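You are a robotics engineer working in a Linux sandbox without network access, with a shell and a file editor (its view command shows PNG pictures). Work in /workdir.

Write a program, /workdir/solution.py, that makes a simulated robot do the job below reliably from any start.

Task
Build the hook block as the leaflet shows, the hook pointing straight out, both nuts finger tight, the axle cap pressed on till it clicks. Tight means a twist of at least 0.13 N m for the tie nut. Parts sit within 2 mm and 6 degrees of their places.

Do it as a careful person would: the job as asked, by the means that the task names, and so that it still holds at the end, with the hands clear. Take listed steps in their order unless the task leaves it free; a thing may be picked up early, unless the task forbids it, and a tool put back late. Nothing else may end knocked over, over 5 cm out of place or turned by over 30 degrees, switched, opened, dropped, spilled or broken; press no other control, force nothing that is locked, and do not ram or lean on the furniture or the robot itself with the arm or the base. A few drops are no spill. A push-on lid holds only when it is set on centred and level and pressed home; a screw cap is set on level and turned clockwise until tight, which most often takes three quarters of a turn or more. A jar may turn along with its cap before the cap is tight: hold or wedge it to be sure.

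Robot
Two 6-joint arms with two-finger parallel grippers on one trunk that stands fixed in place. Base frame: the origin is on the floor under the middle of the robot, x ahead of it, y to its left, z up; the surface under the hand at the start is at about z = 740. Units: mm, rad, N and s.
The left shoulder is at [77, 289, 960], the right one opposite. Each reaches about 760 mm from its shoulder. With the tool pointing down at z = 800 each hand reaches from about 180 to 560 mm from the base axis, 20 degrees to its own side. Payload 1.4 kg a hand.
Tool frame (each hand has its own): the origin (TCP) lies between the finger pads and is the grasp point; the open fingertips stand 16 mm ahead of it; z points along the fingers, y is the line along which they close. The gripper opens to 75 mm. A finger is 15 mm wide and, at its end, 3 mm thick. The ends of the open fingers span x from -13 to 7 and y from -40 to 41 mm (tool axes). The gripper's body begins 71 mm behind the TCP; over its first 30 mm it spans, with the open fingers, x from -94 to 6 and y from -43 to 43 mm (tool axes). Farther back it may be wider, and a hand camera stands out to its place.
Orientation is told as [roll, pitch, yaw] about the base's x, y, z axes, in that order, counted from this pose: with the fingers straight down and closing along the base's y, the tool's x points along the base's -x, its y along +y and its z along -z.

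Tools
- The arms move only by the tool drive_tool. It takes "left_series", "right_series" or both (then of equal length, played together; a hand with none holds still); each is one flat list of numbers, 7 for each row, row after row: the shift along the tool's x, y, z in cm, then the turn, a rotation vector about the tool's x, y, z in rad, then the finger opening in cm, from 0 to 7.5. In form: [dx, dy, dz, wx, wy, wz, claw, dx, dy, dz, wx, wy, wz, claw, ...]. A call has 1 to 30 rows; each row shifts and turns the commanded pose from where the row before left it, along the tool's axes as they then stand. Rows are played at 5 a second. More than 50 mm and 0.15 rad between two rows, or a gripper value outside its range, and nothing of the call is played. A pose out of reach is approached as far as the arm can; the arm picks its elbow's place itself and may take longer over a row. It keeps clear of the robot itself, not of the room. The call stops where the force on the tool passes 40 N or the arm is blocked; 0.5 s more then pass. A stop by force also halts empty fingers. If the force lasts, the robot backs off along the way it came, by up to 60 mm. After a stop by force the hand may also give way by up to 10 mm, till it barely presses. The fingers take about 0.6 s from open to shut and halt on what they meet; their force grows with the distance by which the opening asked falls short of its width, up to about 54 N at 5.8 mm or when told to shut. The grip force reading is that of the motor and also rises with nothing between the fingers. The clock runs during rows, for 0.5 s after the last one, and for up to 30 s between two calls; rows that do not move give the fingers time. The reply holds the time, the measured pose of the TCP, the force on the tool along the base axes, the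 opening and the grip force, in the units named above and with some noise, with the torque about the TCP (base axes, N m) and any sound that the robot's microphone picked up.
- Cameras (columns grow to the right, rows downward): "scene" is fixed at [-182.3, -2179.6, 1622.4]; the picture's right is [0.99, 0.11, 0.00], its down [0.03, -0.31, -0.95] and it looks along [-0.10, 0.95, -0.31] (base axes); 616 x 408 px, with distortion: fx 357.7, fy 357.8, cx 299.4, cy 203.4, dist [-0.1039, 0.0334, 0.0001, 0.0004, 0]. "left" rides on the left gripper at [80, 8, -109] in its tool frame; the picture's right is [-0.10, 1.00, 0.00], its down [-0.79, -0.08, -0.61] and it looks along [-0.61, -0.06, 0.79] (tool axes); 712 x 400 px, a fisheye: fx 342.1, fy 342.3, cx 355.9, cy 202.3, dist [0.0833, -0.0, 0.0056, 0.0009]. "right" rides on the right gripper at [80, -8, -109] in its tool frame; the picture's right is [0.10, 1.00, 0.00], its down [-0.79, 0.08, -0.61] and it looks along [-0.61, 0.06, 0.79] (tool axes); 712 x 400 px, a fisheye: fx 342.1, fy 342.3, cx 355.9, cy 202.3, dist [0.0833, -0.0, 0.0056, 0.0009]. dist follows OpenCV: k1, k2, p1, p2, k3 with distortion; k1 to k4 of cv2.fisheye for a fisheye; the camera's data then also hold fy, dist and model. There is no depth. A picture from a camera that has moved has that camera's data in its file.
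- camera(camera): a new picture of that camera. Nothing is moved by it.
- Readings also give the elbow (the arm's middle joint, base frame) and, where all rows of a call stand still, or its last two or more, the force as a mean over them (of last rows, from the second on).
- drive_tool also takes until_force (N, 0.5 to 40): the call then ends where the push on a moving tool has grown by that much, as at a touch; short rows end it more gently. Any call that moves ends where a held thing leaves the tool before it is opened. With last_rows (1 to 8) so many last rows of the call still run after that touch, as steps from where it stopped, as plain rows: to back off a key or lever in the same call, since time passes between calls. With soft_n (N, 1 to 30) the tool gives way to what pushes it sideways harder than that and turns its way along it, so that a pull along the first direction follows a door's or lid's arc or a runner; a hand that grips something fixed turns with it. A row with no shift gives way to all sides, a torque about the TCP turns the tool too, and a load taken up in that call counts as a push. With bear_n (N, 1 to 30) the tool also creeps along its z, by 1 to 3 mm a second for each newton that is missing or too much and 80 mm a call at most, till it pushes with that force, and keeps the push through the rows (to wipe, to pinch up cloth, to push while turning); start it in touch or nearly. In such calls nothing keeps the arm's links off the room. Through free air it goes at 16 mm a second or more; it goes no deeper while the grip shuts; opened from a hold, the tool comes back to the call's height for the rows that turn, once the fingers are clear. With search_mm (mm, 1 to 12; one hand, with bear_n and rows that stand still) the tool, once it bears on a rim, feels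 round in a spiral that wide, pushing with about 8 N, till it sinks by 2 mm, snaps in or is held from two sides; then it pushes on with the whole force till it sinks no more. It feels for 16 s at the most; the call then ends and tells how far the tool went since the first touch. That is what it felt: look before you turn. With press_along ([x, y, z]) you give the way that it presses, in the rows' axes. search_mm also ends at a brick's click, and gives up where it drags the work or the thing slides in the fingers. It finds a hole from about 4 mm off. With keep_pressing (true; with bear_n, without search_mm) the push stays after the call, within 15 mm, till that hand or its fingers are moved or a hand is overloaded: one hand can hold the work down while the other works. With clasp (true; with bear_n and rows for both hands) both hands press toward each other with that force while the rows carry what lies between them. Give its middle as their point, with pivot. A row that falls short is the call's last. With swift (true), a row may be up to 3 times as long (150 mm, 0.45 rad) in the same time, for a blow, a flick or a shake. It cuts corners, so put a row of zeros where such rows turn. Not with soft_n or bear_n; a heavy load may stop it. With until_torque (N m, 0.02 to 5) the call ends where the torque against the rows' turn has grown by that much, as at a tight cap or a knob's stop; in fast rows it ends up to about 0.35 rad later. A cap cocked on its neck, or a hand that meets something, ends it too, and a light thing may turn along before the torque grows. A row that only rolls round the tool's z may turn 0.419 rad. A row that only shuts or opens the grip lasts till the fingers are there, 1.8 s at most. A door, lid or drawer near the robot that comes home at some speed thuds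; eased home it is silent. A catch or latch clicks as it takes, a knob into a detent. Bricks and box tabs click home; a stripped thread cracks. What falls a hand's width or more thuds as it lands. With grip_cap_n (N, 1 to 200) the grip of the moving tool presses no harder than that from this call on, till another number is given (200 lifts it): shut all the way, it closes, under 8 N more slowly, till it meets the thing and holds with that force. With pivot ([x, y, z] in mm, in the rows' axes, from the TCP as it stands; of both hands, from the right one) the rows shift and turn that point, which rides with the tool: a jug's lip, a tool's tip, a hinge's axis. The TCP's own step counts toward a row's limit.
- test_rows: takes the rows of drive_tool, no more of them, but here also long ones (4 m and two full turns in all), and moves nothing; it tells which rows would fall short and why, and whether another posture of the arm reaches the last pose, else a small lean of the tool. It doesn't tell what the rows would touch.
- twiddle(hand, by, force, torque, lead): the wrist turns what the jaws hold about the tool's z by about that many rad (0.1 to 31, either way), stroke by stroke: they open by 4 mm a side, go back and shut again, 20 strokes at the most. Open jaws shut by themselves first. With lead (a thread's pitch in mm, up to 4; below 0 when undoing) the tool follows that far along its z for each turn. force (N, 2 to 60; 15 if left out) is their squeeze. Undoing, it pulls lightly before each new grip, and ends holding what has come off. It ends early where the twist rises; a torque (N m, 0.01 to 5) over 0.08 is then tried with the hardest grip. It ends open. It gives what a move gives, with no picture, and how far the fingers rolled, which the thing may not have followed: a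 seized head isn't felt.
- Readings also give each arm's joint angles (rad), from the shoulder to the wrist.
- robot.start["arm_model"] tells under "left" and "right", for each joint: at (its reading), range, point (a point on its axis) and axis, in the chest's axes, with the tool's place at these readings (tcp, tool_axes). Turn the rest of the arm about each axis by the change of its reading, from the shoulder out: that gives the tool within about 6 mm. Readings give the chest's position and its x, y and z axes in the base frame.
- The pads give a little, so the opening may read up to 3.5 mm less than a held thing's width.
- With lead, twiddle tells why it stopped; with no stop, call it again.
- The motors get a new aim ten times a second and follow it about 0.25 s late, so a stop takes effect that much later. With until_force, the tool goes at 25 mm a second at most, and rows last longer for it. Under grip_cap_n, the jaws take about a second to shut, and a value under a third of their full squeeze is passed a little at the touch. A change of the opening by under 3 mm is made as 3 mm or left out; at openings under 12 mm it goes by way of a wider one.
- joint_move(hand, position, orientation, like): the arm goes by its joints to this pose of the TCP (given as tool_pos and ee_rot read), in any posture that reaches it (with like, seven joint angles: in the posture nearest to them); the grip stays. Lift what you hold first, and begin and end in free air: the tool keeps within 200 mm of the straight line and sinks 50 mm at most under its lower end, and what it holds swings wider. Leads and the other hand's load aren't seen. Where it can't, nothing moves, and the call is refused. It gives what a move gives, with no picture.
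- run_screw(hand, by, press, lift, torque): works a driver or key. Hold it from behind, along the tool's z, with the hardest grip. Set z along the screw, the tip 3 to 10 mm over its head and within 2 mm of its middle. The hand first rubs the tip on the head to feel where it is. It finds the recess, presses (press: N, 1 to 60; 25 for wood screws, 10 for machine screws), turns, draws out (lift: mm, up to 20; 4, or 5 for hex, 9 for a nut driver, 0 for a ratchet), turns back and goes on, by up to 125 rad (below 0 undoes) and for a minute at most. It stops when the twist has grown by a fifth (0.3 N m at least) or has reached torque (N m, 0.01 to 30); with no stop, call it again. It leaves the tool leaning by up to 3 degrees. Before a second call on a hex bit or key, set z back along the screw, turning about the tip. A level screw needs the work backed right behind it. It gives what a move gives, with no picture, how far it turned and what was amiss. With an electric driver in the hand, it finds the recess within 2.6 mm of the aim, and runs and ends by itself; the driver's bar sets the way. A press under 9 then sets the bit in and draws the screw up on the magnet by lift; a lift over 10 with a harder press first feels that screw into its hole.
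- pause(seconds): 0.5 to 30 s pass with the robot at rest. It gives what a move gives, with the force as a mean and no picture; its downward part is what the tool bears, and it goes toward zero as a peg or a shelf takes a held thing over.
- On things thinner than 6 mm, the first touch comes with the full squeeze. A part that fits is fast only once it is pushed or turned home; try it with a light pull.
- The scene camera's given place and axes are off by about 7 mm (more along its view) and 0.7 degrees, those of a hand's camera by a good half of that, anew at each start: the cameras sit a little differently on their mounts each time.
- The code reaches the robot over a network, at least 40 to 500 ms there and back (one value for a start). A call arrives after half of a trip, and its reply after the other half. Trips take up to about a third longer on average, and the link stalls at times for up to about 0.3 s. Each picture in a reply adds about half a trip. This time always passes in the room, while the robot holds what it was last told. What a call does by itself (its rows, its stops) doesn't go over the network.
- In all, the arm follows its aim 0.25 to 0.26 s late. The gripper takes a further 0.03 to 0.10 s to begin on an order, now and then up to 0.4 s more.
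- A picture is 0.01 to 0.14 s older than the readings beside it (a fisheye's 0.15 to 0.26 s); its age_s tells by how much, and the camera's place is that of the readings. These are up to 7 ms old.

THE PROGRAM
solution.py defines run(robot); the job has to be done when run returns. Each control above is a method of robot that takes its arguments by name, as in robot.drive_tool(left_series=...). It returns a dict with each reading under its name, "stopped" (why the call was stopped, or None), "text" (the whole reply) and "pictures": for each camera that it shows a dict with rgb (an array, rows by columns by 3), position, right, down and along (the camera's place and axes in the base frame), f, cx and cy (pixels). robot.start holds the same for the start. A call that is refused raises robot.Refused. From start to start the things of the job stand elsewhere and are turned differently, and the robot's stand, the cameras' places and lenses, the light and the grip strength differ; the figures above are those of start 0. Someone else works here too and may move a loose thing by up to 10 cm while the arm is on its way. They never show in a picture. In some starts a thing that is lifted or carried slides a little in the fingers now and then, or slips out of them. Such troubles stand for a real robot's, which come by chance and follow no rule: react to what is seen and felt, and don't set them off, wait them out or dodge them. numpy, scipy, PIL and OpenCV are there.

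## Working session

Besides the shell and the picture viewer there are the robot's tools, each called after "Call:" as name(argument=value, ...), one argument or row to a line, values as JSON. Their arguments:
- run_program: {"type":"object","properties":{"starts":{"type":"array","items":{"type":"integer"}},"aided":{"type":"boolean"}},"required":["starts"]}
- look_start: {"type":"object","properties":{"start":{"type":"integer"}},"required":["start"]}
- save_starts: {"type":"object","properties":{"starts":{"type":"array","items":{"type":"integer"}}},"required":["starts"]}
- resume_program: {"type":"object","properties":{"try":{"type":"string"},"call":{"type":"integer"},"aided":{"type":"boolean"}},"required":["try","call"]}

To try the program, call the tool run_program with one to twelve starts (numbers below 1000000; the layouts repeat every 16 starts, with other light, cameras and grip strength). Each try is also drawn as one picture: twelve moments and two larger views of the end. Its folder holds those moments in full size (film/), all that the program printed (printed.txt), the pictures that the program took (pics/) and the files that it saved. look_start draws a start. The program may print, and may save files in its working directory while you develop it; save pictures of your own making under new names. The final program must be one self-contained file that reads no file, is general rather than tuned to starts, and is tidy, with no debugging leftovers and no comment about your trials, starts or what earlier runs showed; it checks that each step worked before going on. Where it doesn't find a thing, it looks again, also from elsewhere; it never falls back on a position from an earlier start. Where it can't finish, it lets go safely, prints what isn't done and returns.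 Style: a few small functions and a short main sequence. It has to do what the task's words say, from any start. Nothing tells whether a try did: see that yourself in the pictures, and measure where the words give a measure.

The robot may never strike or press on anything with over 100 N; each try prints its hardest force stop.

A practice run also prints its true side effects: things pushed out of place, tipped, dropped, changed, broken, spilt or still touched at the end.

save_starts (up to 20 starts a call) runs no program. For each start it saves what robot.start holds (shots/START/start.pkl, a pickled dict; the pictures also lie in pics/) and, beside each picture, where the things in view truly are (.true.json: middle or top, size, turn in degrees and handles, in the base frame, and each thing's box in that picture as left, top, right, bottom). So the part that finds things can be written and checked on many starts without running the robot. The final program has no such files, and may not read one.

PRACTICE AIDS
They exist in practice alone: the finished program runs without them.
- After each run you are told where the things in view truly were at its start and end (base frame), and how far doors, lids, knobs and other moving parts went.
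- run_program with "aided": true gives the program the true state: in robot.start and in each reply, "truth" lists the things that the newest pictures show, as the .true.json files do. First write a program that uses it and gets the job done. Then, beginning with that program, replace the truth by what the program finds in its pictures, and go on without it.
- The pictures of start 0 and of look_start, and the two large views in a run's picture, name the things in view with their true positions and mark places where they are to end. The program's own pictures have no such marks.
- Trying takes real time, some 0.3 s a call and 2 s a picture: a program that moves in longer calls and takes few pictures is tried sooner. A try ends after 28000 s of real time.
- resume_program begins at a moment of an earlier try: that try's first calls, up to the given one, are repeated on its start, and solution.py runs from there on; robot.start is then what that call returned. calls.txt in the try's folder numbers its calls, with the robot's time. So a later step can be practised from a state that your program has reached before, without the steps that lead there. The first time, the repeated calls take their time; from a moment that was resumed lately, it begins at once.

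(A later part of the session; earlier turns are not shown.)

```bash
cd /workdir && ls && wc -l src/*.py dev/*.py
```

```text
__pycache__
dev
pics
runs
shots
solution.py
src
start0
tmp
   76 src/a_geometry.py
   82 src/b_outlines.py
  112 src/c_view.py
  206 src/d_arm.py
   51 src/e_survey.py
   71 src/f_parts.py
   48 src/h_plan.py
   58 dev/base.py
   40 dev/devlib.py
   28 dev/e1.py
   27 dev/e2.py
   47 dev/fingers.py
   56 dev/fit0.py
   35 dev/fit1.py
   35 dev/fit2.py
   53 dev/fit3.py
   45 dev/fit4.py
   28 dev/hdr.py
    5 dev/show.py
    8 dev/t.py
   42 dev/t_bundle.py
   21 dev/t_cal.py
   30 dev/util.py
   29 dev/x1.py
   20 dev/x2.py
   50 dev/x3.py
   15 dev/x4.py
 1318 total
```

```bash
cd /workdir && cat src/a_geometry.py src/b_outlines.py src/c_view.py
```

```text
"""Builds the hook block on its jig, guided by the two hand cameras.

All places are in the jig's frame, in mm: the origin is on the table under the middle of the
studded cheek, z is up and the hook is to point along -y. Poses are 4 x 4 matrices.
"""
import itertools

import cv2
import numpy as np
from numpy.linalg import inv, norm
from scipy.ndimage import gaussian_filter1d, maximum_filter
from scipy.spatial.transform import Rotation


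class Trouble(Exception):
    """A step did not work."""


# ---------------------------------------------------------------- poses

def pose(shift=(0, 0, 0), turn=(0, 0, 0)):
    T = np.eye(4)
    T[:3, 3] = shift
    T[:3, :3] = turn if np.ndim(turn) == 2 else cv2.Rodrigues(np.array(turn, float))[0]
    return T


def spin(yaw):
    return pose(turn=(0, 0, yaw))


def carry(T, points):
    return np.asarray(points) @ T[:3, :3].T + T[:3, 3]


def rotvec(T):
    return Rotation.from_matrix(T[:3, :3]).as_rotvec()


def nudged(T, step):
    """T turned about its own origin by step[:3] and shifted by step[3:], in the outer axes."""
    return pose(T[:3, 3] + step[3:], pose(turn=step[:3])[:3, :3] @ T[:3, :3])


def gap(A, B):
    """The step that nudges A to B."""
    return np.r_[rotvec(B @ inv(A)), B[:3, 3] - A[:3, 3]]


def raised(T, height):
    return pose((0, 0, height)) @ T


def unit(v):
    return v / (norm(v, axis=-1, keepdims=True) + 1e-12)


def spread(tilt, yaw, level, height):
    """The covariance of a step, from its deviations in rad and mm."""
    return np.diag(np.square([tilt, tilt, yaw, level, level, height]))


def distance_to(solid, points):
    """Signed distance from a solid: (pose of its foot, half width, half length, corner radius, height)."""
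    T, half_x, half_y, corner, height = solid
    p = carry(inv(T), points)
    x, y = abs(p[..., 0]) - half_x + corner, abs(p[..., 1]) - half_y + corner
    side = np.hypot(x.clip(0), y.clip(0)) + np.maximum(x, y).clip(None, 0) - corner
    end = abs(p[..., 2] - height / 2) - height / 2
    return np.hypot(side.clip(0), end.clip(0)) + np.maximum(side, end).clip(None, 0)


def post(x, y, z, radius, height):
    return pose((x, y, z)), radius, radius, radius, height


# ---------------------------------------------------------------- outlines
# An outline has a row for each edge point: its place, the edge's direction (the inside lies to
# its left in a picture) and the colour step from outside to inside (zeros: any step).

ANY, DARK, LIGHT = (0, 0, 0), (-1, 0, 0), (1, 0, 0)
HOOK_HOLE, AXLE, STUDS = -69.0, 24.0, (-30.0, 78.0)
CHEEK_TOP, AXLE_TOP, STUD_TOP = 16.0, 74.0, 83.0


def edge_points(places, directions, cue):
    return np.hstack([places, np.broadcast_to(directions, places.shape), np.broadcast_to(cue, places.shape)])


def line(a, b, cue=ANY, step=3):
    a, b = np.array(a, float), np.array(b, float)
    count = max(2, round(norm(b - a) / step))
    return edge_points(a + np.outer((np.arange(count) + .5) / count, b - a), unit(b - a), cue)


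def circle(x, y, z, radius, cue=ANY, count=32):
    angle = np.arange(count) * 2 * np.pi / count
    c, s = np.cos(angle), np.sin(angle)
    return edge_points(np.c_[x + radius * c, y + radius * s, z + 0 * c], np.c_[-s, c, 0 * c], cue)


def rectangle(half_x, half_y, corner, z, cue, step=6):
    x, y = half_x - corner, half_y - corner
    return np.vstack([line((s * half_x, -s * y, z), (s * half_x, s * y, z), cue, step) for s in (1, -1)]
                     + [line((s * x, s * half_y, z), (-s * x, s * half_y, z), cue, step / 2) for s in (1, -1)])


def facing(outline, eye):
    """Which points of a level outline lie on the side towards the eye."""
    return ((eye[:2] - outline[:, :2]) * outline[:, [4, 3]] * (1, -1)).sum(1) > 0


def flanks(x, y, low, high, radius, eye, cue=ANY):
    """The two sides of an upright cylinder."""
    away = np.array([x, y, 0]) - eye * (1, 1, 0)
    if norm(away) < 2 * radius:
        return np.empty((0, 9))
    sine = radius / norm(away)
    right, back = np.cross(unit(away), (0, 0, radius)) * np.sqrt(1 - sine ** 2), unit(away) * radius * sine
    foot, head = (x, y, low) - back, (x, y, high) - back
    return np.vstack([line(foot + right, head + right, cue), line(head - right, foot - right, cue)])


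def slab(half_x, half_y, corner, z, near_z, cue, eye):
    """The edges of a plate. Those towards the eye show a little lower than the others."""
    outline = rectangle(half_x, half_y, corner, z, cue)
    outline[facing(outline, eye), 2] = near_z
    return outline


def jig_outline(eye):
    parts = [slab(55.15, 118, 4, 6.8, 1.3, DARK, eye), slab(27.1, 94, 13, 15.5, 14.8, LIGHT, eye),
             circle(0, HOOK_HOLE, 15.4, 7.05, DARK, 16)]
    parts += [circle(x, y, 11.9, 6.7, LIGHT, 12) for x in (-44, 44) for y in (-107, 107)]
    for y, radius, top in (STUDS[0], 5.9, STUD_TOP), (STUDS[1], 5.9, STUD_TOP), (AXLE, 7.9, AXLE_TOP):
        parts += [flanks(0, y, CHEEK_TOP + 8, top - 3, radius, eye), circle(0, y, top + .2, radius - 1.25, ANY, 16)]
    return np.vstack(parts)


JIG_SOLIDS = [(pose(), 55, 118, 3, 8), (pose((0, 0, 8)), 27, 94, 12, 8), post(0, AXLE, 16, 8, AXLE_TOP - 16),
              *(post(0, y, 16, 6, STUD_TOP - 16) for y in STUDS),
              *(post(x, y, 8, 7.5, 5) for x in (-44, 44) for y in (-107, 107))]


def finger_outline(opening):
    """Both fingers as the hand's camera sees them, in the tool's frame."""
    corners = np.array([(-35.8, .55, -24), (-23.3, .55, -4), (-7.15, .55, 16), (4.3, .55, 16), (4.3, 3.4, 16),
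                        (6.5, 6.9, -14.3), (6.5, 14.2, -32), (6.5, 20, -46)]) + (0, opening / 2, 0)
    return np.vstack([line(a, b, DARK, 1.5) for side in (corners[::-1], corners * (1, -1, 1))
                      for a, b in zip(side, side[1:])])


def finger_slices():
    """Points that span one finger, from its inner face outwards, and the gripper's body behind it."""
    levels = [(16, -7.2, 3.4), (-4, -23.3, 5.7), (-14, -29.6, 6.9), (-32, -41, 14.2), (-46, -80, 21), (-56, -90, 27)]
    return np.array([[(x, y, z) for x in (back, 6.5) for y in (0, thick)] for z, back, thick in levels])


# ---------------------------------------------------------------- pictures

class View:
    """A hand camera's picture, with the camera's pose."""

    def __init__(self, picture, T):
        self.T, self.lens = T, np.array(picture['dist'])
        self.focal = np.array([picture['f'], picture['fy']])
        self.middle = np.array([picture['cx'], picture['cy']])
        rgb = picture['rgb'].astype(np.float32)
        red, green, blue = rgb[::4, ::4].reshape(-1, 3).T
        woody = (red > 1.08 * green) & (green > 1.15 * blue) & (blue > .35 * red) & (red > 70)
        self.wood = np.median(np.c_[red, green, blue][woody], axis=0) if woody.sum() > 200 else np.float32([170, 135, 90])
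        self.rgb = rgb * np.float32(170 / self.wood[0])
        self.tint = cv2.GaussianBlur(rgb / self.wood, (0, 0), .8)
        self.free = np.ones(rgb.shape[:2], np.uint8)

    def project(self, points):
        p = carry(inv(self.T), points)
        r = np.hypot(p[..., :1], p[..., 1:2]) + 1e-9
        angle = np.arctan2(r, p[..., 2:])
        return self.middle + self.focal * p[..., :2] / r * angle * np.polyval([*self.lens[::-1], 1], angle ** 2)

    def on_level(self, pixels, z):
        """Where the rays through these pixels meet the level z."""
        flat = (np.asarray(pixels, float) - self.middle) / self.focal
        angle = r = norm(flat, axis=-1, keepdims=True) + 1e-9
        for _ in range(10):
            angle = r / np.polyval([*self.lens[::-1], 1], angle ** 2)
        rays = np.concatenate([flat / r * np.sin(angle), np.cos(angle)], -1) @ self.T[:3, :3].T
        return self.T[:3, 3] + rays * (self.T[2, 3] - z) / np.maximum(-rays[..., 2:], 1e-3)

    def patches(self, colour, z, least, closing=3):
        """The outlines of the picture's patches of a colour, laid on the level z, if at least so many mm2 large."""
        mask = cv2.morphologyEx(colour(*self.tint.transpose(2, 0, 1)) * self.free, cv2.MORPH_CLOSE,
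                                np.ones((closing, closing), np.uint8))
        contours = cv2.findContours(mask, cv2.RETR_EXTERNAL, cv2.CHAIN_APPROX_NONE)[0]
        laid = [self.on_level(contour[:, 0], z)[:, :2].astype(np.float32) for contour in contours if len(contour) > 12]
        return [patch for patch in laid if cv2.contourArea(patch) > least and abs(patch).max() < 1200]

    @staticmethod
    def sample(image, pixels):
        return cv2.remap(image, np.atleast_3d(pixels.astype(np.float32)).reshape(len(pixels), -1, 2), None,
                         cv2.INTER_LINEAR).reshape(pixels.shape[:-1] + image.shape[2:])

    def shows(self, points, solids=()):
        """Which points are in the picture, and hidden neither by the hand nor by one of the solids."""
        seen = self.sample(self.free, self.project(points)) > 0
        sight = points[:, None] + unit(self.T[:3, 3] - points)[:, None] * np.arange(0, 130, 3.)[:, None]
        for solid in solids:
            distance = distance_to(solid, sight)
            seen &= (distance.min(1) > 1.5) | (abs(distance[:, 0]) < 1.5)
        return seen

    def normals(self, T, outline):
        pixels = self.project(carry(T, outline[:, :3]))
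        along = unit(self.project(carry(T, outline[:, :3] + .1 * outline[:, 3:6])) - pixels)
        return pixels, along[:, ::-1] * (1, -1)

    def steps(self, pixels, inward, cue, reach):
        """How strong an edge there is at each half pixel along the normals."""
        offsets = np.arange(-reach - 2, reach + 2.1, .5)
        profile = self.sample(self.rgb, pixels[:, None] + offsets[:, None] * inward[:, None])
        slope = 2 * gaussian_filter1d(profile, 1.4, axis=1, order=1)
        return offsets, np.where(cue.any(1)[:, None], (slope * cue[:, None]).sum(2), norm(slope, axis=2) / 1.5)

    def edges(self, T, outline, reach):
        """The edge nearest to each point of the outline: its pixel, normal and weight."""
        pixels, inward = self.normals(T, outline)
        offsets, strength = self.steps(pixels, inward, outline[:, 6:], reach)
        left, middle, right = strength[:, 2:-4], strength[:, 3:-3], strength[:, 4:-2]
        peaks = np.where((middle >= left) & (middle > right), middle.clip(0), 0)
        best = np.arange(len(pixels)), (np.sqrt(peaks) * np.exp(-.5 * (offsets[3:-3] / reach) ** 2)).argmax(1)
        fine = (left - right)[best] / np.minimum((left - 2 * middle + right)[best], -1e-6) / 4
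        found = pixels + (offsets[3:-3][best[1]] + fine.clip(-.5, .5))[:, None] * inward
        return found, inward, ((peaks[best] - 2) / 8).clip(0, 1)

    def slide(self, T, outline, reach):
        """The pose shifted across the line of sight to where the outline matches best."""
        pixels, inward = self.normals(T, outline)
        grid = np.arange(-reach, reach + .1, 1 if reach < 12 else 2)
        shifts = np.stack(np.meshgrid(grid, grid), -1).reshape(-1, 2)
        places = pixels[:, None] + shifts
        slope = (self.sample(self.rgb, places + inward[:, None]) - self.sample(self.rgb, places - inward[:, None])) / 2
        cue = outline[:, None, 6:]
        strength = np.where(cue.any(2), (slope * cue).sum(2), norm(slope, axis=2) / 1.5)
        match = np.tanh(strength.clip(0) / 15).mean(0) * (1 - .1 * (shifts ** 2).sum(1) / reach ** 2)
        middle = carry(T, outline[:, :3].mean(0))
        return pose(self.on_level(self.project(middle) + shifts[match.argmax()], middle[2]) - middle) @ T

    def fit(self, shape, guess, doubt, solids=(), search=0, start=None, reaches=(4, 3, 2, 1.5, 1.5)):
        """Fits a shape's pose. Returns it, the share of its edges that match, and what the picture tells of it."""
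        T = guess if start is None else start
        outline = shape(carry(inv(T), self.T[:3, 3]))
        outline = outline[self.shows(carry(T, outline[:, :3]), solids)]
        if len(outline) < 12:
            return guess, 0., np.zeros((6, 6))
        if search:
            return self.fit(shape, guess, doubt, solids, 0, self.slide(T, outline, search), reaches)
        trust = inv(doubt)
        for reach in reaches:
            found, inward, weight = self.edges(T, outline, reach)
            for _ in range(2):
                trials = np.array([carry(nudged(T, step), outline[:, :3]) for step in np.eye(7, 6, -1) * 1e-4])
                miss = ((self.project(trials) - found) * inward).sum(2)
                slope, miss = (miss[1:] - miss[0]) * 1e4, miss[0]
                weighted = slope * weight / (1 + (3 * miss / reach) ** 2) / reach ** 2
                told = weighted @ slope.T
                T = nudged(T, -np.linalg.solve(told + trust, weighted @ miss + trust @ gap(guess, T)))
        return T, (weight * np.exp(-miss ** 2)).sum() / (len(miss) + 4), told
```

```bash
cd /workdir && cat src/d_arm.py
```

```text
# ---------------------------------------------------------------- arms

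DOWN = pose(turn=np.diag([-1., 1, -1]))
JOINTS = [0, 1, 3, 4, 5, 6]
TIP = 16.0
OPEN = 75.0
TRAVEL_HEIGHT = 155.0


def camera_reading(picture):
    axes = np.array([picture['right'], picture['down'], picture['along']]).T
    return pose(picture['position'], Rotation.from_matrix(axes).as_matrix())


class Arm:
    """An arm and its camera. Its readings are off; a Kalman filter learns by how much from views of the jig.

    The filter's state: a step of the base (6), a step of the flange (6), the joints' offsets (6),
    their give under weight (6) and their play at the moment (6).
    """
    PLAY = .0025

    def __init__(self, robot, side):
        self.robot, self.side, self.sign = robot, side, 1 if side == 'left' else -1
        model, chest = robot.start['arm_model'][side], np.array(robot.start['chest position'])
        self.zero, self.range = np.array(model['at'])[JOINTS], np.array(model['range'])[JOINTS]
        self.axes, self.points = unit(np.array(model['axis'])[JOINTS]), np.array(model['point'])[JOINTS] + chest
        self.flange = pose(model['tcp'] + chest, Rotation.from_matrix(np.transpose(model['tool_axes'])).as_matrix())
        self.mount = pose((80, 8 * self.sign, -109),
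                          Rotation.from_euler('xyz', [-37.7, 0, 90 + 5.6 * self.sign], degrees=True).as_matrix())
        self.base = pose((0, 0, -740))
        self.state = np.zeros(30)
        self.doubt = np.diag(np.square([.008, .008, .06, 25, 25, 5] + [.006] * 3 + [1] * 3 + [.025] * 6
                                       + [0, .02, .02, .02, .02, 0] + [self.PLAY] * 6))
        self.opening = OPEN
        self.take(robot.start)
        self.q_seen = self.q

    def take(self, reply):
        """Keeps the readings of a reply."""
        self.reply = reply
        turn = Rotation.from_euler('xyz', reply[self.side + '_ee_rot']).as_matrix()
        self.reading = pose(reply[self.side + '_tool_pos'], turn) @ DOWN
        self.q = np.array(reply[self.side + '_joint angles'])[JOINTS]
        self.width = reply[self.side + '_gripper_width']

    def chain(self, q):
        """The tool's pose as it would be read at these joint angles, and how it moves with each joint."""
        turns = Rotation.from_rotvec(((q - self.zero)[..., None] * self.axes).reshape(-1, 3)).as_matrix()
        links = np.tile(np.eye(4), q.shape + (1, 1))
        links[..., :3, :3] = turns.reshape(q.shape + (3, 3))
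        links[..., :3, 3] = self.points - np.einsum('...jab,jb->...ja', links[..., :3, :3], self.points)
        for j in range(1, 6):
            links[..., j, :, :] = links[..., j - 1, :, :] @ links[..., j, :, :]
        T = links[..., 5, :, :] @ self.flange
        axes = np.einsum('...jab,jb->...ja', links[..., :3, :3], self.axes)
        points = np.einsum('...jab,jb->...ja', links[..., :3, :3], self.points) + links[..., :3, 3]
        return T, np.concatenate([axes, np.cross(axes, T[..., None, :3, 3] - points)], -1)

    def true_pose(self, q, state=None):
        s = self.state if state is None else state
        T, motion = self.chain(q)
        weight = T[..., None, :3, :3] @ (-40, 0, -110)
        lever = (motion[..., 3:] + np.cross(motion[..., :3], weight))[..., 2] / 400
        fading = np.exp(-norm(q - self.q_seen, axis=-1, keepdims=True))
        true = self.chain(q + s[12:18] + s[18:24] * lever + s[24:] * fading)[0]
        return nudged(self.base, s[:6]) @ true @ pose(s[9:12], s[6:9])

    def tool(self, q=None, reading=None):
        """Where the tool truly is."""
        q, reading = (self.q, self.reading) if q is None else (q, reading)
        return self.true_pose(q) @ inv(self.chain(q)[0]) @ reading

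    def solve(self, goals):
        """Joint angles for each of these tool poses, and whether they reach it."""
        goals = np.asarray(goals)
        away = carry(inv(self.base), goals[..., :3, 3]) - self.points[0]
        q = np.arctan2(away[..., 1:2], away[..., :1]) * (1, 0, 0, 0, 0, 0) + (0, .6, 1.5, 1, 1.57, 0)
        scale = np.repeat([1, 1 / 200], 3)
        for _ in range(25):
            T = self.true_pose(q)
            turns = Rotation.from_matrix((goals @ inv(T))[..., :3, :3].reshape(-1, 3, 3)).as_rotvec()
            miss = np.concatenate([turns.reshape(away.shape), (goals - T)[..., :3, 3]], -1)
            if abs(miss * scale).max() < 1e-4:
                break
            motion = self.chain(q)[1] * scale
            miss = (miss.reshape(-1, 3) @ self.base[:3, :3]).reshape(q.shape) * scale
            step = np.linalg.solve(motion @ motion.swapaxes(-1, -2) + 1e-3 * np.eye(6), motion @ miss[..., None])[..., 0]
            q = np.clip(q + step / np.maximum(1, 2 * abs(step).max(-1, keepdims=True)), *(self.range + (.03, -.03)).T)
        return q, norm(self.true_pose(q) - goals, axis=(-1, -2)) < .3

    def learn(self, view, q, solids):
        """Fits the jig in a view taken at q; corrects the view and the filter. Returns how well it matched."""
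        fading = np.r_[np.ones(24), np.full(6, np.exp(-norm(q - self.q_seen) - .05))]
        self.state, self.q_seen = self.state * fading, q
        self.doubt = self.doubt * np.outer(fading, fading) + np.diag((1 - fading ** 2) * self.PLAY ** 2)
        before = self.true_pose(q)
        effect = np.array([gap(np.eye(4), before @ inv(self.true_pose(q, self.state + step)))
                           for step in np.eye(30) * 1e-5]).T * 1e5
        doubt = effect @ self.doubt @ effect.T + spread(3e-4, 3e-4, .1, .1)
        search = int(np.clip(4 * np.sqrt(doubt[3, 3] + doubt[4, 4]), 8, 40))
        reaches = (12, 8, 6, 4, 3, 2, 1.5, 1.5) if search > 15 else (5, 4, 3, 2, 1.5, 1.5)
        T, match, told = view.fit(jig_outline, np.eye(4), doubt, solids, search, reaches=reaches)
        if match > .35:
            gain = self.doubt @ effect.T
            self.state = self.state + gain @ np.linalg.solve(doubt, gap(np.eye(4), T))
            self.doubt = self.doubt - gain @ told @ inv(np.eye(6) + doubt @ told) @ gain.T
            view.T = inv(T) @ view.T
        return match

    def find_fingers(self, pictures):
        """Learns from the fingers' outlines where the camera sits on the hand."""
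        shifts = []
        for picture in pictures:
            view = View(picture, DOWN @ self.mount)
            fits = [view.fit(lambda eye: finger_outline(OPEN), DOWN, spread(.004, .004, 6, 6), search=30,
                             start=raised(DOWN, z), reaches=(6, 4, 3, 2, 1.5)) for z in (-10, -3, 3, 10)]
            shifts.append(max(fits, key=lambda fit: fit[1])[:2])
        shifts = [gap(DOWN, T) for T, match in shifts if match > .9 * max(match for _, match in shifts)]
        self.mount = inv(nudged(DOWN, np.mean(shifts, axis=0))) @ DOWN @ self.mount

    def view(self, picture, tool, width):
        """A picture as a view, with the hand's own pixels marked."""
        view = View(picture, tool @ self.mount)
        slices = finger_slices() + (0, width / 2, 0)
        pieces = [np.vstack(pair) * (1, side, 1) for pair in zip(slices, slices[1:]) for side in (1, -1)]
        pieces.append([(x, y, z) for x in (-90, 7) for y in (-50, 0, 50) for z in (-50, -75)])
        for piece in pieces:
            cv2.fillConvexPoly(view.free, cv2.convexHull(view.project(carry(tool, piece)).round().astype(np.int32)), 0)
        view.free = cv2.erode(view.free, np.ones((7, 7), np.uint8), borderValue=0)
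        return view

    def drive(self, goals, pace=32, rest=2, **options):
        """Drives through these poses, given as they would be read. Returns why it stopped early, if it did."""
        rows, at = [], self.reading
        for goal in goals:
            shift, turn = (inv(at) @ goal)[:3, 3], rotvec(inv(at) @ goal)
            count = int(max(norm(shift), norm(turn) * 280) / pace) + 1
            rows += [[*(shift @ pose(turn=turn * k / count)[:3, :3] / count / 10), *(turn / count)] for k in range(count)]
            at = goal
        rows += [[0] * 6] * rest
        for first in range(0, len(rows), 30):
            series = [float(value) for row in rows[first:first + 30] for value in (*row, self.opening / 10)]
            self.take(self.robot.drive_tool(**{self.side + '_series': series}, **options))
            if self.reply['stopped']:
                break
        return self.reply['stopped']

    def as_read(self, T):
        q, reached = self.solve(T)
        if not reached:
            raise Trouble('a pose is out of reach')
        return self.chain(q)[0]

    def settle(self, goal, within):
        for _ in range(3):
            if norm(gap(self.reading, goal) * (150, 150, 150, 1, 1, 1)) < within or self.drive([goal]):
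                break

    def go(self, T, within=.8, pace=32):
        """Goes straight to a true pose."""
        goal = self.as_read(T)
        if not self.drive([goal], pace):
            self.settle(goal, within)

    def shift(self, by, pace=8, **options):
        """Shifts the tool from where it was last sent."""
        return self.drive([self.as_read(pose(by) @ self.tool())], pace, **options)

    def jaws(self, opening, force=None):
        self.opening = opening
        self.drive([], rest=7 if force else 3, **({'grip_cap_n': force} if force else {}))

    def heading(self, place):
        """The direction from the shoulder to a place."""
        x, y = place[:2] - carry(self.base, self.points[0])[:2]
        return np.arctan2(y, x)

    def drawn_in(self, T):
        """A pose drawn in towards the shoulder as far as the arm needs, and the joint angles for it."""
        outward = spin(self.heading(T[:3, 3]))[:3, 0]
        poses = [pose(-far * outward) @ T for far in range(0, 160, 10)]
        q, reached = self.solve(poses)
        return poses[reached.argmax()], q[reached.argmax()]

    def travel(self, T, within=1.2):
        """Goes to a true pose by way of the travelling height."""
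        goal = self.as_read(T)
        first, last = (self.drawn_in(raised(end, max(0, TRAVEL_HEIGHT - end[2, 3])))[1] for end in (self.tool(), T))
        way = self.chain(np.linspace(first, last, int(abs(last - first).max() / .3) + 2))[0]
        way[:, 2, 3] = np.linspace(way[0, 2, 3], way[-1, 2, 3], len(way))
        if self.drive([*way, goal]):
            raise Trouble('the arm was stopped on its way')
        self.settle(goal, within)

    def snap(self):
        """A picture, with the readings that belong to it."""
        return self.robot.camera(camera=self.side)['pictures'][self.side], self.q, self.reading

    def look(self):
        return self.view(self.snap()[0], self.tool(), self.width)

    def park(self):
        self.travel(self.base @ pose((220, 470 * self.sign, 960)) @ DOWN, within=20)
```

```bash
cd /workdir && cat src/e_survey.py src/f_parts.py src/h_plan.py dev/devlib.py dev/hdr.py dev/x3.py dev/mk.sh dev/show.py
```

```text
# ---------------------------------------------------------------- the jig and the arms' calibration

def yellow(red, green, blue):
    return (blue < .68 * green) & (green > .8) & (red < 1.35 * green)


def hand_pose(x, y, z, yaw=0., tilt=0.):
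    """A tool pose. With no yaw the fingers close along y; a tilt points them ahead."""
    return pose((x, y, z)) @ spin(yaw) @ pose(turn=(0, -tilt, 0)) @ DOWN


def long_axis(patch):
    """The middle, heading, length and width of the box round a patch."""
    middle, sides, angle = cv2.minAreaRect(patch)
    return middle, np.radians(angle) - (sides[0] > sides[1]) * np.pi / 2, max(sides), min(sides)


def spot_jig(view):
    """The jig's most likely pose in a view that is not yet calibrated, and how well it matches."""
    best = np.eye(4), 0.
    for patch in view.patches(yellow, CHEEK_TOP, 3000, closing=13):
        middle, heading, length, width = long_axis(patch)
        for flip in (0, np.pi) if 150 < length < 230 and width < 90 else ():
            fit = view.fit(jig_outline, pose((*middle, 0)) @ spin(heading + flip), spread(.06, .06, 15, 12),
                           search=16, reaches=(10, 8, 6, 4, 3, 2, 1.5))
            best = max(best, fit[:2], key=lambda fit: fit[1])
    return best


def calibrate(arm):
    """Looks over the arm's side of the table, finds the jig and calibrates the arm on it. Returns the views."""
    shots = []
    for x, y, tilt in (220, 420, 0), (230, 110, 0), (350, -20, 0), (490, 60, .25), (500, 370, .25), (360, 400, 0):
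        arm.travel(arm.drawn_in(arm.base @ hand_pose(x, y * arm.sign, 950, 0, tilt))[0], within=20)
        shots.append(arm.snap())
    arm.find_fingers([picture for picture, _, _ in shots])
    spots = [spot_jig(arm.view(picture, arm.tool(q, reading), OPEN)) for picture, q, reading in shots]
    order = np.argsort([-match for _, match in spots])
    jig, match = spots[order[0]]
    if match < .5:
        raise Trouble('the jig was not found')
    arm.base = inv(pose(jig[:3, 3] * (1, 1, 0)) @ spin(rotvec(jig)[2])) @ arm.base
    for picture, q, reading in (shots[k] for k in order):
        arm.learn(arm.view(picture, arm.tool(q, reading), OPEN), q, JIG_SOLIDS)
    for yaw, tilt in (-1.4, 0), (0, .35), (1.4, 0):
        stand = hand_pose(0, 0, 170, arm.heading(np.zeros(2)) + yaw, tilt) @ pose((25 + 100 * tilt, 0, 0))
        arm.travel(arm.drawn_in(stand)[0], within=20)
        arm.learn(arm.look(), arm.q, JIG_SOLIDS)
    return [arm.view(picture, arm.tool(q, reading), OPEN) for picture, q, reading in shots]


# ---------------------------------------------------------------- parts
# A part's frame has its origin in the middle of its underside, as it sits in the block.

def ring_outline(eye, radius, bore, height, cue):
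    top, bottom = (circle(0, 0, z, radius, cue, int(20 + 1.2 * radius)) for z in (height - .5, .5))
    top[facing(top, eye), 6:] = ANY
    sides = flanks(0, 0, 1, height - 1, radius, eye, cue)
    hole = circle(0, 0, height - .3, bore, DARK if cue == ANY else ANY, 28)
    return np.vstack([top, bottom[facing(bottom, eye)], sides, hole[:28 * bool(bore)]])


def washer_outline(eye):
    rim, hole = circle(0, 0, 2.7, 19, (0, 0, 1), 48), circle(0, 0, 2.7, 8.4, (0, 0, -1), 24)
    rim[facing(rim, eye), 2] = 2
    hole[~facing(hole, eye), 2] = 1.5
    return np.vstack([rim, hole])


def sheave_outline(eye):
    top, bottom = (circle(0, 0, z, 41.8, DARK, 72) for z in (15.5, .5))
    return np.vstack([top[~facing(top, eye)], bottom[facing(bottom, eye)], circle(0, 0, 15.7, 12.5, ANY, 32),
                      circle(0, 0, 16, 20, ANY, 24), circle(0, 0, 16, 33.8, ANY, 32)])


def nut_outline(eye):
    corners = circle(0, 0, 11.5, 10.9, count=6)[:, :3]
    top = [line(a, b, ANY, 2) for a, b in zip(corners, np.roll(corners, -1, 0))]
    return np.vstack([*top, circle(0, 0, 11.7, 6.3, DARK, 24)])


def grip(z, tilt=0., x=0., y=0., yaw=0., roll=0.):
    """The tool's pose on a part, with the lowest corner of the fingertips at the height z."""
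    lift = z + 4.5 * abs(np.sin(tilt))
    return (pose((x, y, lift)) @ spin(yaw) @ pose(turn=(roll, 0, 0)) @ pose(turn=(0, -tilt, 0)) @ DOWN
            @ pose((1 if tilt else 1.4, 0, -TIP)))


TILTS = (0, .2, .4, .6, -.25)
ROUND = [spin(k * np.pi / 12) for k in range(24)]


class Kind:
    """A kind of part: its size and outline, the turns that leave it alike, and how it is held."""

    def __init__(self, name, radius, height, outline, grips, width, force, alike=ROUND):
        self.name, self.radius, self.height, self.outline = name, radius, height, outline
        self.grips, self.width, self.force, self.alike = np.array(grips), width, force, np.array(alike)

    def solids(self, T):
        return [(T, self.radius, self.radius, self.radius, self.height)]


WASHER = Kind('washer', 19, 3, washer_outline, [grip(z, tilt) for z in (0, -4) for tilt in TILTS], 38, 25)
BUSH = Kind('bush', 12, 16, lambda eye: ring_outline(eye, 11.9, 8.5, 16, ANY), [grip(3, t) for t in TILTS], 24, 25)
SHEAVE = Kind('sheave', 42, 16, sheave_outline,
              [grip(9, tilt, y=y) for y in (25, -25) for tilt in (0, .2, .4)], 32.5, 60)
SPACER = Kind('spacer', 10, 42, lambda eye: ring_outline(eye, 9.9, 6.4, 42, ANY), [grip(22, t) for t in TILTS], 20, 25)
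NUT = Kind('nut', 11, 12, nut_outline, [grip(2, t) for t in TILTS], 19, 25, ROUND[::4])
CAP = Kind('cap', 13, 13, lambda eye: ring_outline(eye, 12.8, 0, 12.5, DARK), [grip(2, t) for t in TILTS], 26, 25)


class Part:
    """A part that has been seen, and where it is."""

    def __init__(self, kind, T):
        self.kind, self.T = kind, T

    def solids(self):
        return self.kind.solids(self.T)


# ---------------------------------------------------------------- planning

TABLE = (pose((0, 0, -50)), 2000, 2000, 0, 50)
HOVER = 45.0


def hand_points(openings):
    """Points on the underside of the hand, with the fingers at these openings."""
    slices = finger_slices()
    layers = [a + (b - a) * share for a, b in zip(slices, slices[1:]) for share in (0, .25, .5, .75)]
    finger = np.vstack([np.linspace(layer[k], layer[k + 2], int((layer[2, 0] - layer[0, 0]) / 10) + 2)
                        for layer in layers for k in (0, 1)])
    body = itertools.product(range(-94, 7, 10), range(-45, 46, 10), [-58])
    back = itertools.product([-94], (-45, 0, 45), (-100, -170, -230))
    camera = itertools.product((60, 73, 86, 100), range(-26, 27, 13), (-95, -140))
    return np.vstack([(finger + (0, opening / 2, 0)) * (1, side, 1) for opening in openings for side in (1, -1)]
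                     + [*body, *back, *camera])


def crowding(tools, openings, solids):
    """A cost for how near the hand is to the solids at each tool pose; endless where it would hit one."""
    points = hand_points(openings) @ tools[:, :3, :3].swapaxes(1, 2) + tools[:, None, :3, 3] + (0, 0, 3)
    cost = np.zeros(len(tools))
    for solid in solids:
        near = distance_to(solid, tools[:, :3, 3]) < 150
        room = distance_to(solid, points[near]).min(1)
        cost[near] += np.where(room < 1.5, np.inf, 2 * np.exp(-room / 4))
    return cost


def strain(arm, tools, rise):
    """A cost for how awkward each tool pose, and one so much higher, is for the arm; endless out of reach."""
    q, reached = arm.solve([tools, raised(tools, rise)])
    spare = np.minimum(q - arm.range[:, 0], arm.range[:, 1] - q) - (0, 0, .25, 0, 0, .1)
    cost = np.exp(-spare / .12).sum(-1).mean(0) + 3 * (1 + tools[:, 2, 2])
    return np.where(reached.all(0) & (spare.min(-1) > 0).all(0), cost, np.inf)


def rate(arm, tools, openings, solids, rise):
    shape, tools = tools.shape[:-2], tools.reshape(-1, 4, 4)
    cost = np.where(tools[:, 2, 2] < -.4, 0., np.inf)
    for measure in (lambda some: strain(arm, some, rise), lambda some: crowding(some, openings, solids)):
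        open_ = np.isfinite(cost)
        if open_.any():
            cost[open_] += measure(tools[open_])
    return cost.reshape(shape)


# ---- dev only
import pickle, os, time, traceback, base64
np.set_printoptions(linewidth=200,suppress=True,precision=2)
DEG=np.array([57.3,57.3,57.3,1,1,1])
LOG=[]
class Spy:
    def __init__(s,robot): s.r=robot; s.start=robot.start; s.Refused=robot.Refused; s.n=0; s.truth=robot.start.get('truth'); s.npic=0
    def __getattr__(s,name):
        f=getattr(s.r,name)
        def call(**kw):
            rep=f(**kw); s.n+=1
            if 'truth' in rep: s.truth=rep['truth']
            if name=='camera': s.npic+=1
            LOG.append(('call',s.n,name,kw,{k:v for k,v in rep.items() if k!='pictures'}))
            return rep
        return call
_view=Arm.view
def _v(self,picture,tool,width):
    v=_view(self,picture,tool,width); v.picture=picture; v.side=self.side; v.tool=tool; v.width=width; v.n=self.robot.n; v.truth=self.robot.truth; v.mount=self.mount; v.T0=v.T.copy(); v.tag=''
    VIEWS.append(v); return v
VIEWS=[]; Arm.view=_v
def dump():
    out=[]
    for v in VIEWS:
        p=dict(v.picture); p['rgb']=cv2.imencode('.png',p['rgb'])[1]
        out.append(dict(picture=p,T=v.T,T0=v.T0,side=v.side,tool=v.tool,width=v.width,n=v.n,truth=v.truth,tag=v.tag,mount=v.mount))
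    pickle.dump((LOG,out),open('log.pkl','wb'))
def arm_state(a): return {k:v for k,v in a.__dict__.items() if k not in('robot','reply')}
def true_of(robot,name,J):
    return [np.array(t['centre'])-J for t in robot.truth if t['name']==name]
def st(a,tag):
    r=a.reply; h=a.side
    print(tag,'tip',carry(a.tool(),(0,0,16)),'F',r[h+'_ft_force'],'M',r[h+'_wrist_torque'],'w',a.width,'g',r[h+'_finger_force'],(r['stopped'] or '')[28:90],r['time'],'#',a.robot.n)
def restore(robot,fn):
    arms=[]
    for s in pickle.load(open(fn,'rb')):
        a=Arm.__new__(Arm); a.__dict__.update(s); a.robot=robot; a.reply=robot.start
        if a.side+'_tool_pos' in robot.start: a.take(robot.start)
        arms.append(a)
    return arms
import sys,pickle,glob,time; sys.path.insert(0,'/workdir/dev')
for f in sorted(glob.glob('/workdir/src/[a-y]_*.py')): exec(compile(open(f).read(),f,'exec'))
from util import load,pics,sheet,camR
from base import ori
np.set_printoptions(linewidth=200,suppress=True,precision=2)
DEG=np.array([57.3,57.3,57.3,1,1,1])
def draw(view,items,crop=None,k=3,gamma=.8):
    """items: list of (T,outline or shape,colour)"""
    im=(255*(view.rgb.clip(0,255)/255)**gamma).astype('u1'); pts=[]
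    for T,o,col in items:
        if callable(o): o=o(carry(inv(T),view.T[:3,3]))
        pts.append((view.project(carry(T,o[:,:3])),col))
    if crop is None: x0,y0,x1,y1=0,0,712,400
    elif np.isscalar(crop):
        m=(pts[0][0].min(0)+pts[0][0].max(0))/2; x0=int(np.clip(m[0]-crop,0,712-2*crop));y0=int(np.clip(m[1]-crop,0,400-2*crop));x1=x0+2*crop;y1=y0+2*crop
    else: x0,y0,x1,y1=crop
    im=cv2.resize(im[y0:y1,x0:x1],None,fx=k,fy=k,interpolation=cv2.INTER_CUBIC)
    for uv,col in pts:
        for u,v in uv:
            if abs(u)<2000 and abs(v)<2000: cv2.circle(im,(int(((u-x0+.5)*k-.5)*16),int(((v-y0+.5)*k-.5)*16)),14,col,-1,cv2.LINE_AA,4)
    return im
def getlog(run):
    LOG,VS=pickle.load(open(f'/workdir/runs/{run}/log.pkl','rb')); out=[]
    for d in VS:
        p=dict(d['picture']); p['rgb']=cv2.imdecode(p['rgb'],1)
        class A: mount=d['mount']
        v=Arm.view(A,p,d['T']@inv(d['mount']),d['width']); v.__dict__.update({k:d[k] for k in d if k not in('picture','T')}); v.picture=p; out.append(v)
    return LOG,out
def plan(arms,part,seat,others,built,rise=20):
    k=part.kind; best=(np.inf,)
    for arm in arms:
        takes=part.T@k.alike[:,None]@k.grips; puts=seat@np.array(ROUND)[:,None]@k.grips
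        a=rate(arm,takes,(k.width+14,k.width),[TABLE]+JIG_SOLIDS+others+built,HOVER); b=rate(arm,puts,(k.width+8,),JIG_SOLIDS[3:5]+built,rise)
        tot=a.min(0)+b.min(0); g=tot.argmin()
        if tot[g]<best[0]: best=(tot[g],arm,k.alike[a[:,g].argmin()]@k.grips[g],k.grips[g],np.array(ROUND)[b[:,g].argmin()])
    return best
def pick(arm,part,G,G0):
    k=part.kind; arm.opening=OPEN
    arm.travel(raised(part.T@G,HOVER)); v=arm.look(); v.tag='pre '+k.name
    T,m,_=v.fit(k.outline,part.T,spread(.003,.3 if k is NUT else .003,4,.5),search=10); print(k.name,'match',round(m,2),gap(part.T,T)*DEG); part.T=T
    arm.opening=k.width+(12 if k is not SHEAVE else 9)
    arm.go(raised(T@G,6 if k is not SHEAVE else 12),.5); st(arm,'near')
    arm.shift((0,0,(T@G)[2,3]-arm.tool()[2,3]-(2.5 if k is WASHER else 0)),4,until_force=8); st(arm,'down')
    arm.jaws(0,k.force); st(arm,'grip'); held=inv(arm.tool())@T@G@inv(G0); held[1,3]=inv(G0)[1,3]
    arm.shift((0,0,40),15); st(arm,'lift'); return held
def aim(arm,part,held,target,solids):
    k=part.kind
    arm.travel(raised(target@inv(held),0))
    for i in range(5):
        v=arm.look(); v.tag='aim '+k.name; t0=arm.tool()
        mj=arm.learn(v,arm.q,solids+k.solids(arm.tool()@held)); tool=v.T@inv(arm.mount)
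        A=np.kron(np.eye(2),tool[:3,:3]); doubt=A@np.diag(np.square([.03,.1,.05,2,.5,.7]))@A.T
        T,m,_=v.fit(k.outline,tool@held,doubt,search=6 if i==0 else 0); v.items=T
        print('  jig',round(mj,2),gap(t0,tool)*DEG,'part',round(m,2),gap(held,inv(tool)@T)*DEG,'miss',gap(target,T)*DEG)
        held=inv(tool)@T; miss=gap(target,T)
        if norm(miss[3:5])<.35 and norm(miss[:2])<.03: break
        arm.drive([arm.as_read(target@inv(held))],8)
    return held
def run(robot):
    robot=Spy(robot); J=np.array([415,-129,740.])
    try:
        arms=restore(robot,'/workdir/runs/008_start0/arms.pkl')
        P=lambda k,x,y:Part(k,pose((x-J[0],y-J[1],0)))
        todo=[P(WASHER,367,284),P(BUSH,322,18),P(SHEAVE,382,99)]; built=[]; z=16
        others=[post(428-415,65+129,0,19,22)]
        for part in todo:
            k=part.kind; t=time.process_time()
            cost,arm,G,G0,S=plan(arms[:1],part,pose((0,AXLE,AXLE_TOP-10))@np.eye(4),others+[s for p in todo if p is not part for s in p.solids()],built); print(cost,arm.side,time.process_time()-t,G0[:3,2],rotvec(S))
            held=pick(arm,part,G,G0); target=pose((0,AXLE,AXLE_TOP+4))@S
            held=aim(arm,part,held,target,JIG_SOLIDS+built); print('calls',robot.n); pickle.dump([arm_state(a) for a in arms],open(f'arms_{k.name}.pkl','wb')); pickle.dump(held,open(f'held_{k.name}.pkl','wb'))
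            arm.shift((0,0,-(16 if k is not SHEAVE else 10)),3,until_force=7); st(arm,'in'); print('   part at',(arm.tool()@held)[:3,3]); arm.look().tag='in'
            if (arm.tool()@held)[2,3]>AXLE_TOP-3:
                arm.drive([],rest=5,bear_n=8,search_mm=4,press_along=list(arm.tool()[2,:3]*-1)); st(arm,'search'); print(arm.reply['text'][-400:]); print('   part at',(arm.tool()@held)[:3,3]); arm.look().tag='search'
            arm.jaws(k.width+7); arm.shift((0,0,40),15); arm.look().tag='out'
            print([(t['centre'],t['tilt']) for t in robot.truth if k.name in t['name'].split()[-1] and abs(t['centre'][1]+105)<30])
            part.T=pose((0,AXLE,z)); z+=3; built+=part.solids()
    except Exception: traceback.print_exc()
    dump()
#!/bin/sh
cd /workdir; cat src/[a-y]_*.py dev/devlib.py "$@" > solution.py; python3 -m py_compile solution.py
exec(open('/workdir/dev/hdr.py').read())
LOG,V=getlog(sys.argv[1])
W=[v for v in V if v.tag not in('','survey')]
if len(sys.argv)>2: W=eval('W['+sys.argv[2]+']')
sheet([v.picture['rgb'][:280,156:556] for v in W],'tmp/a.png',4,labels=[f'{v.n} {v.tag}' for v in W])
```

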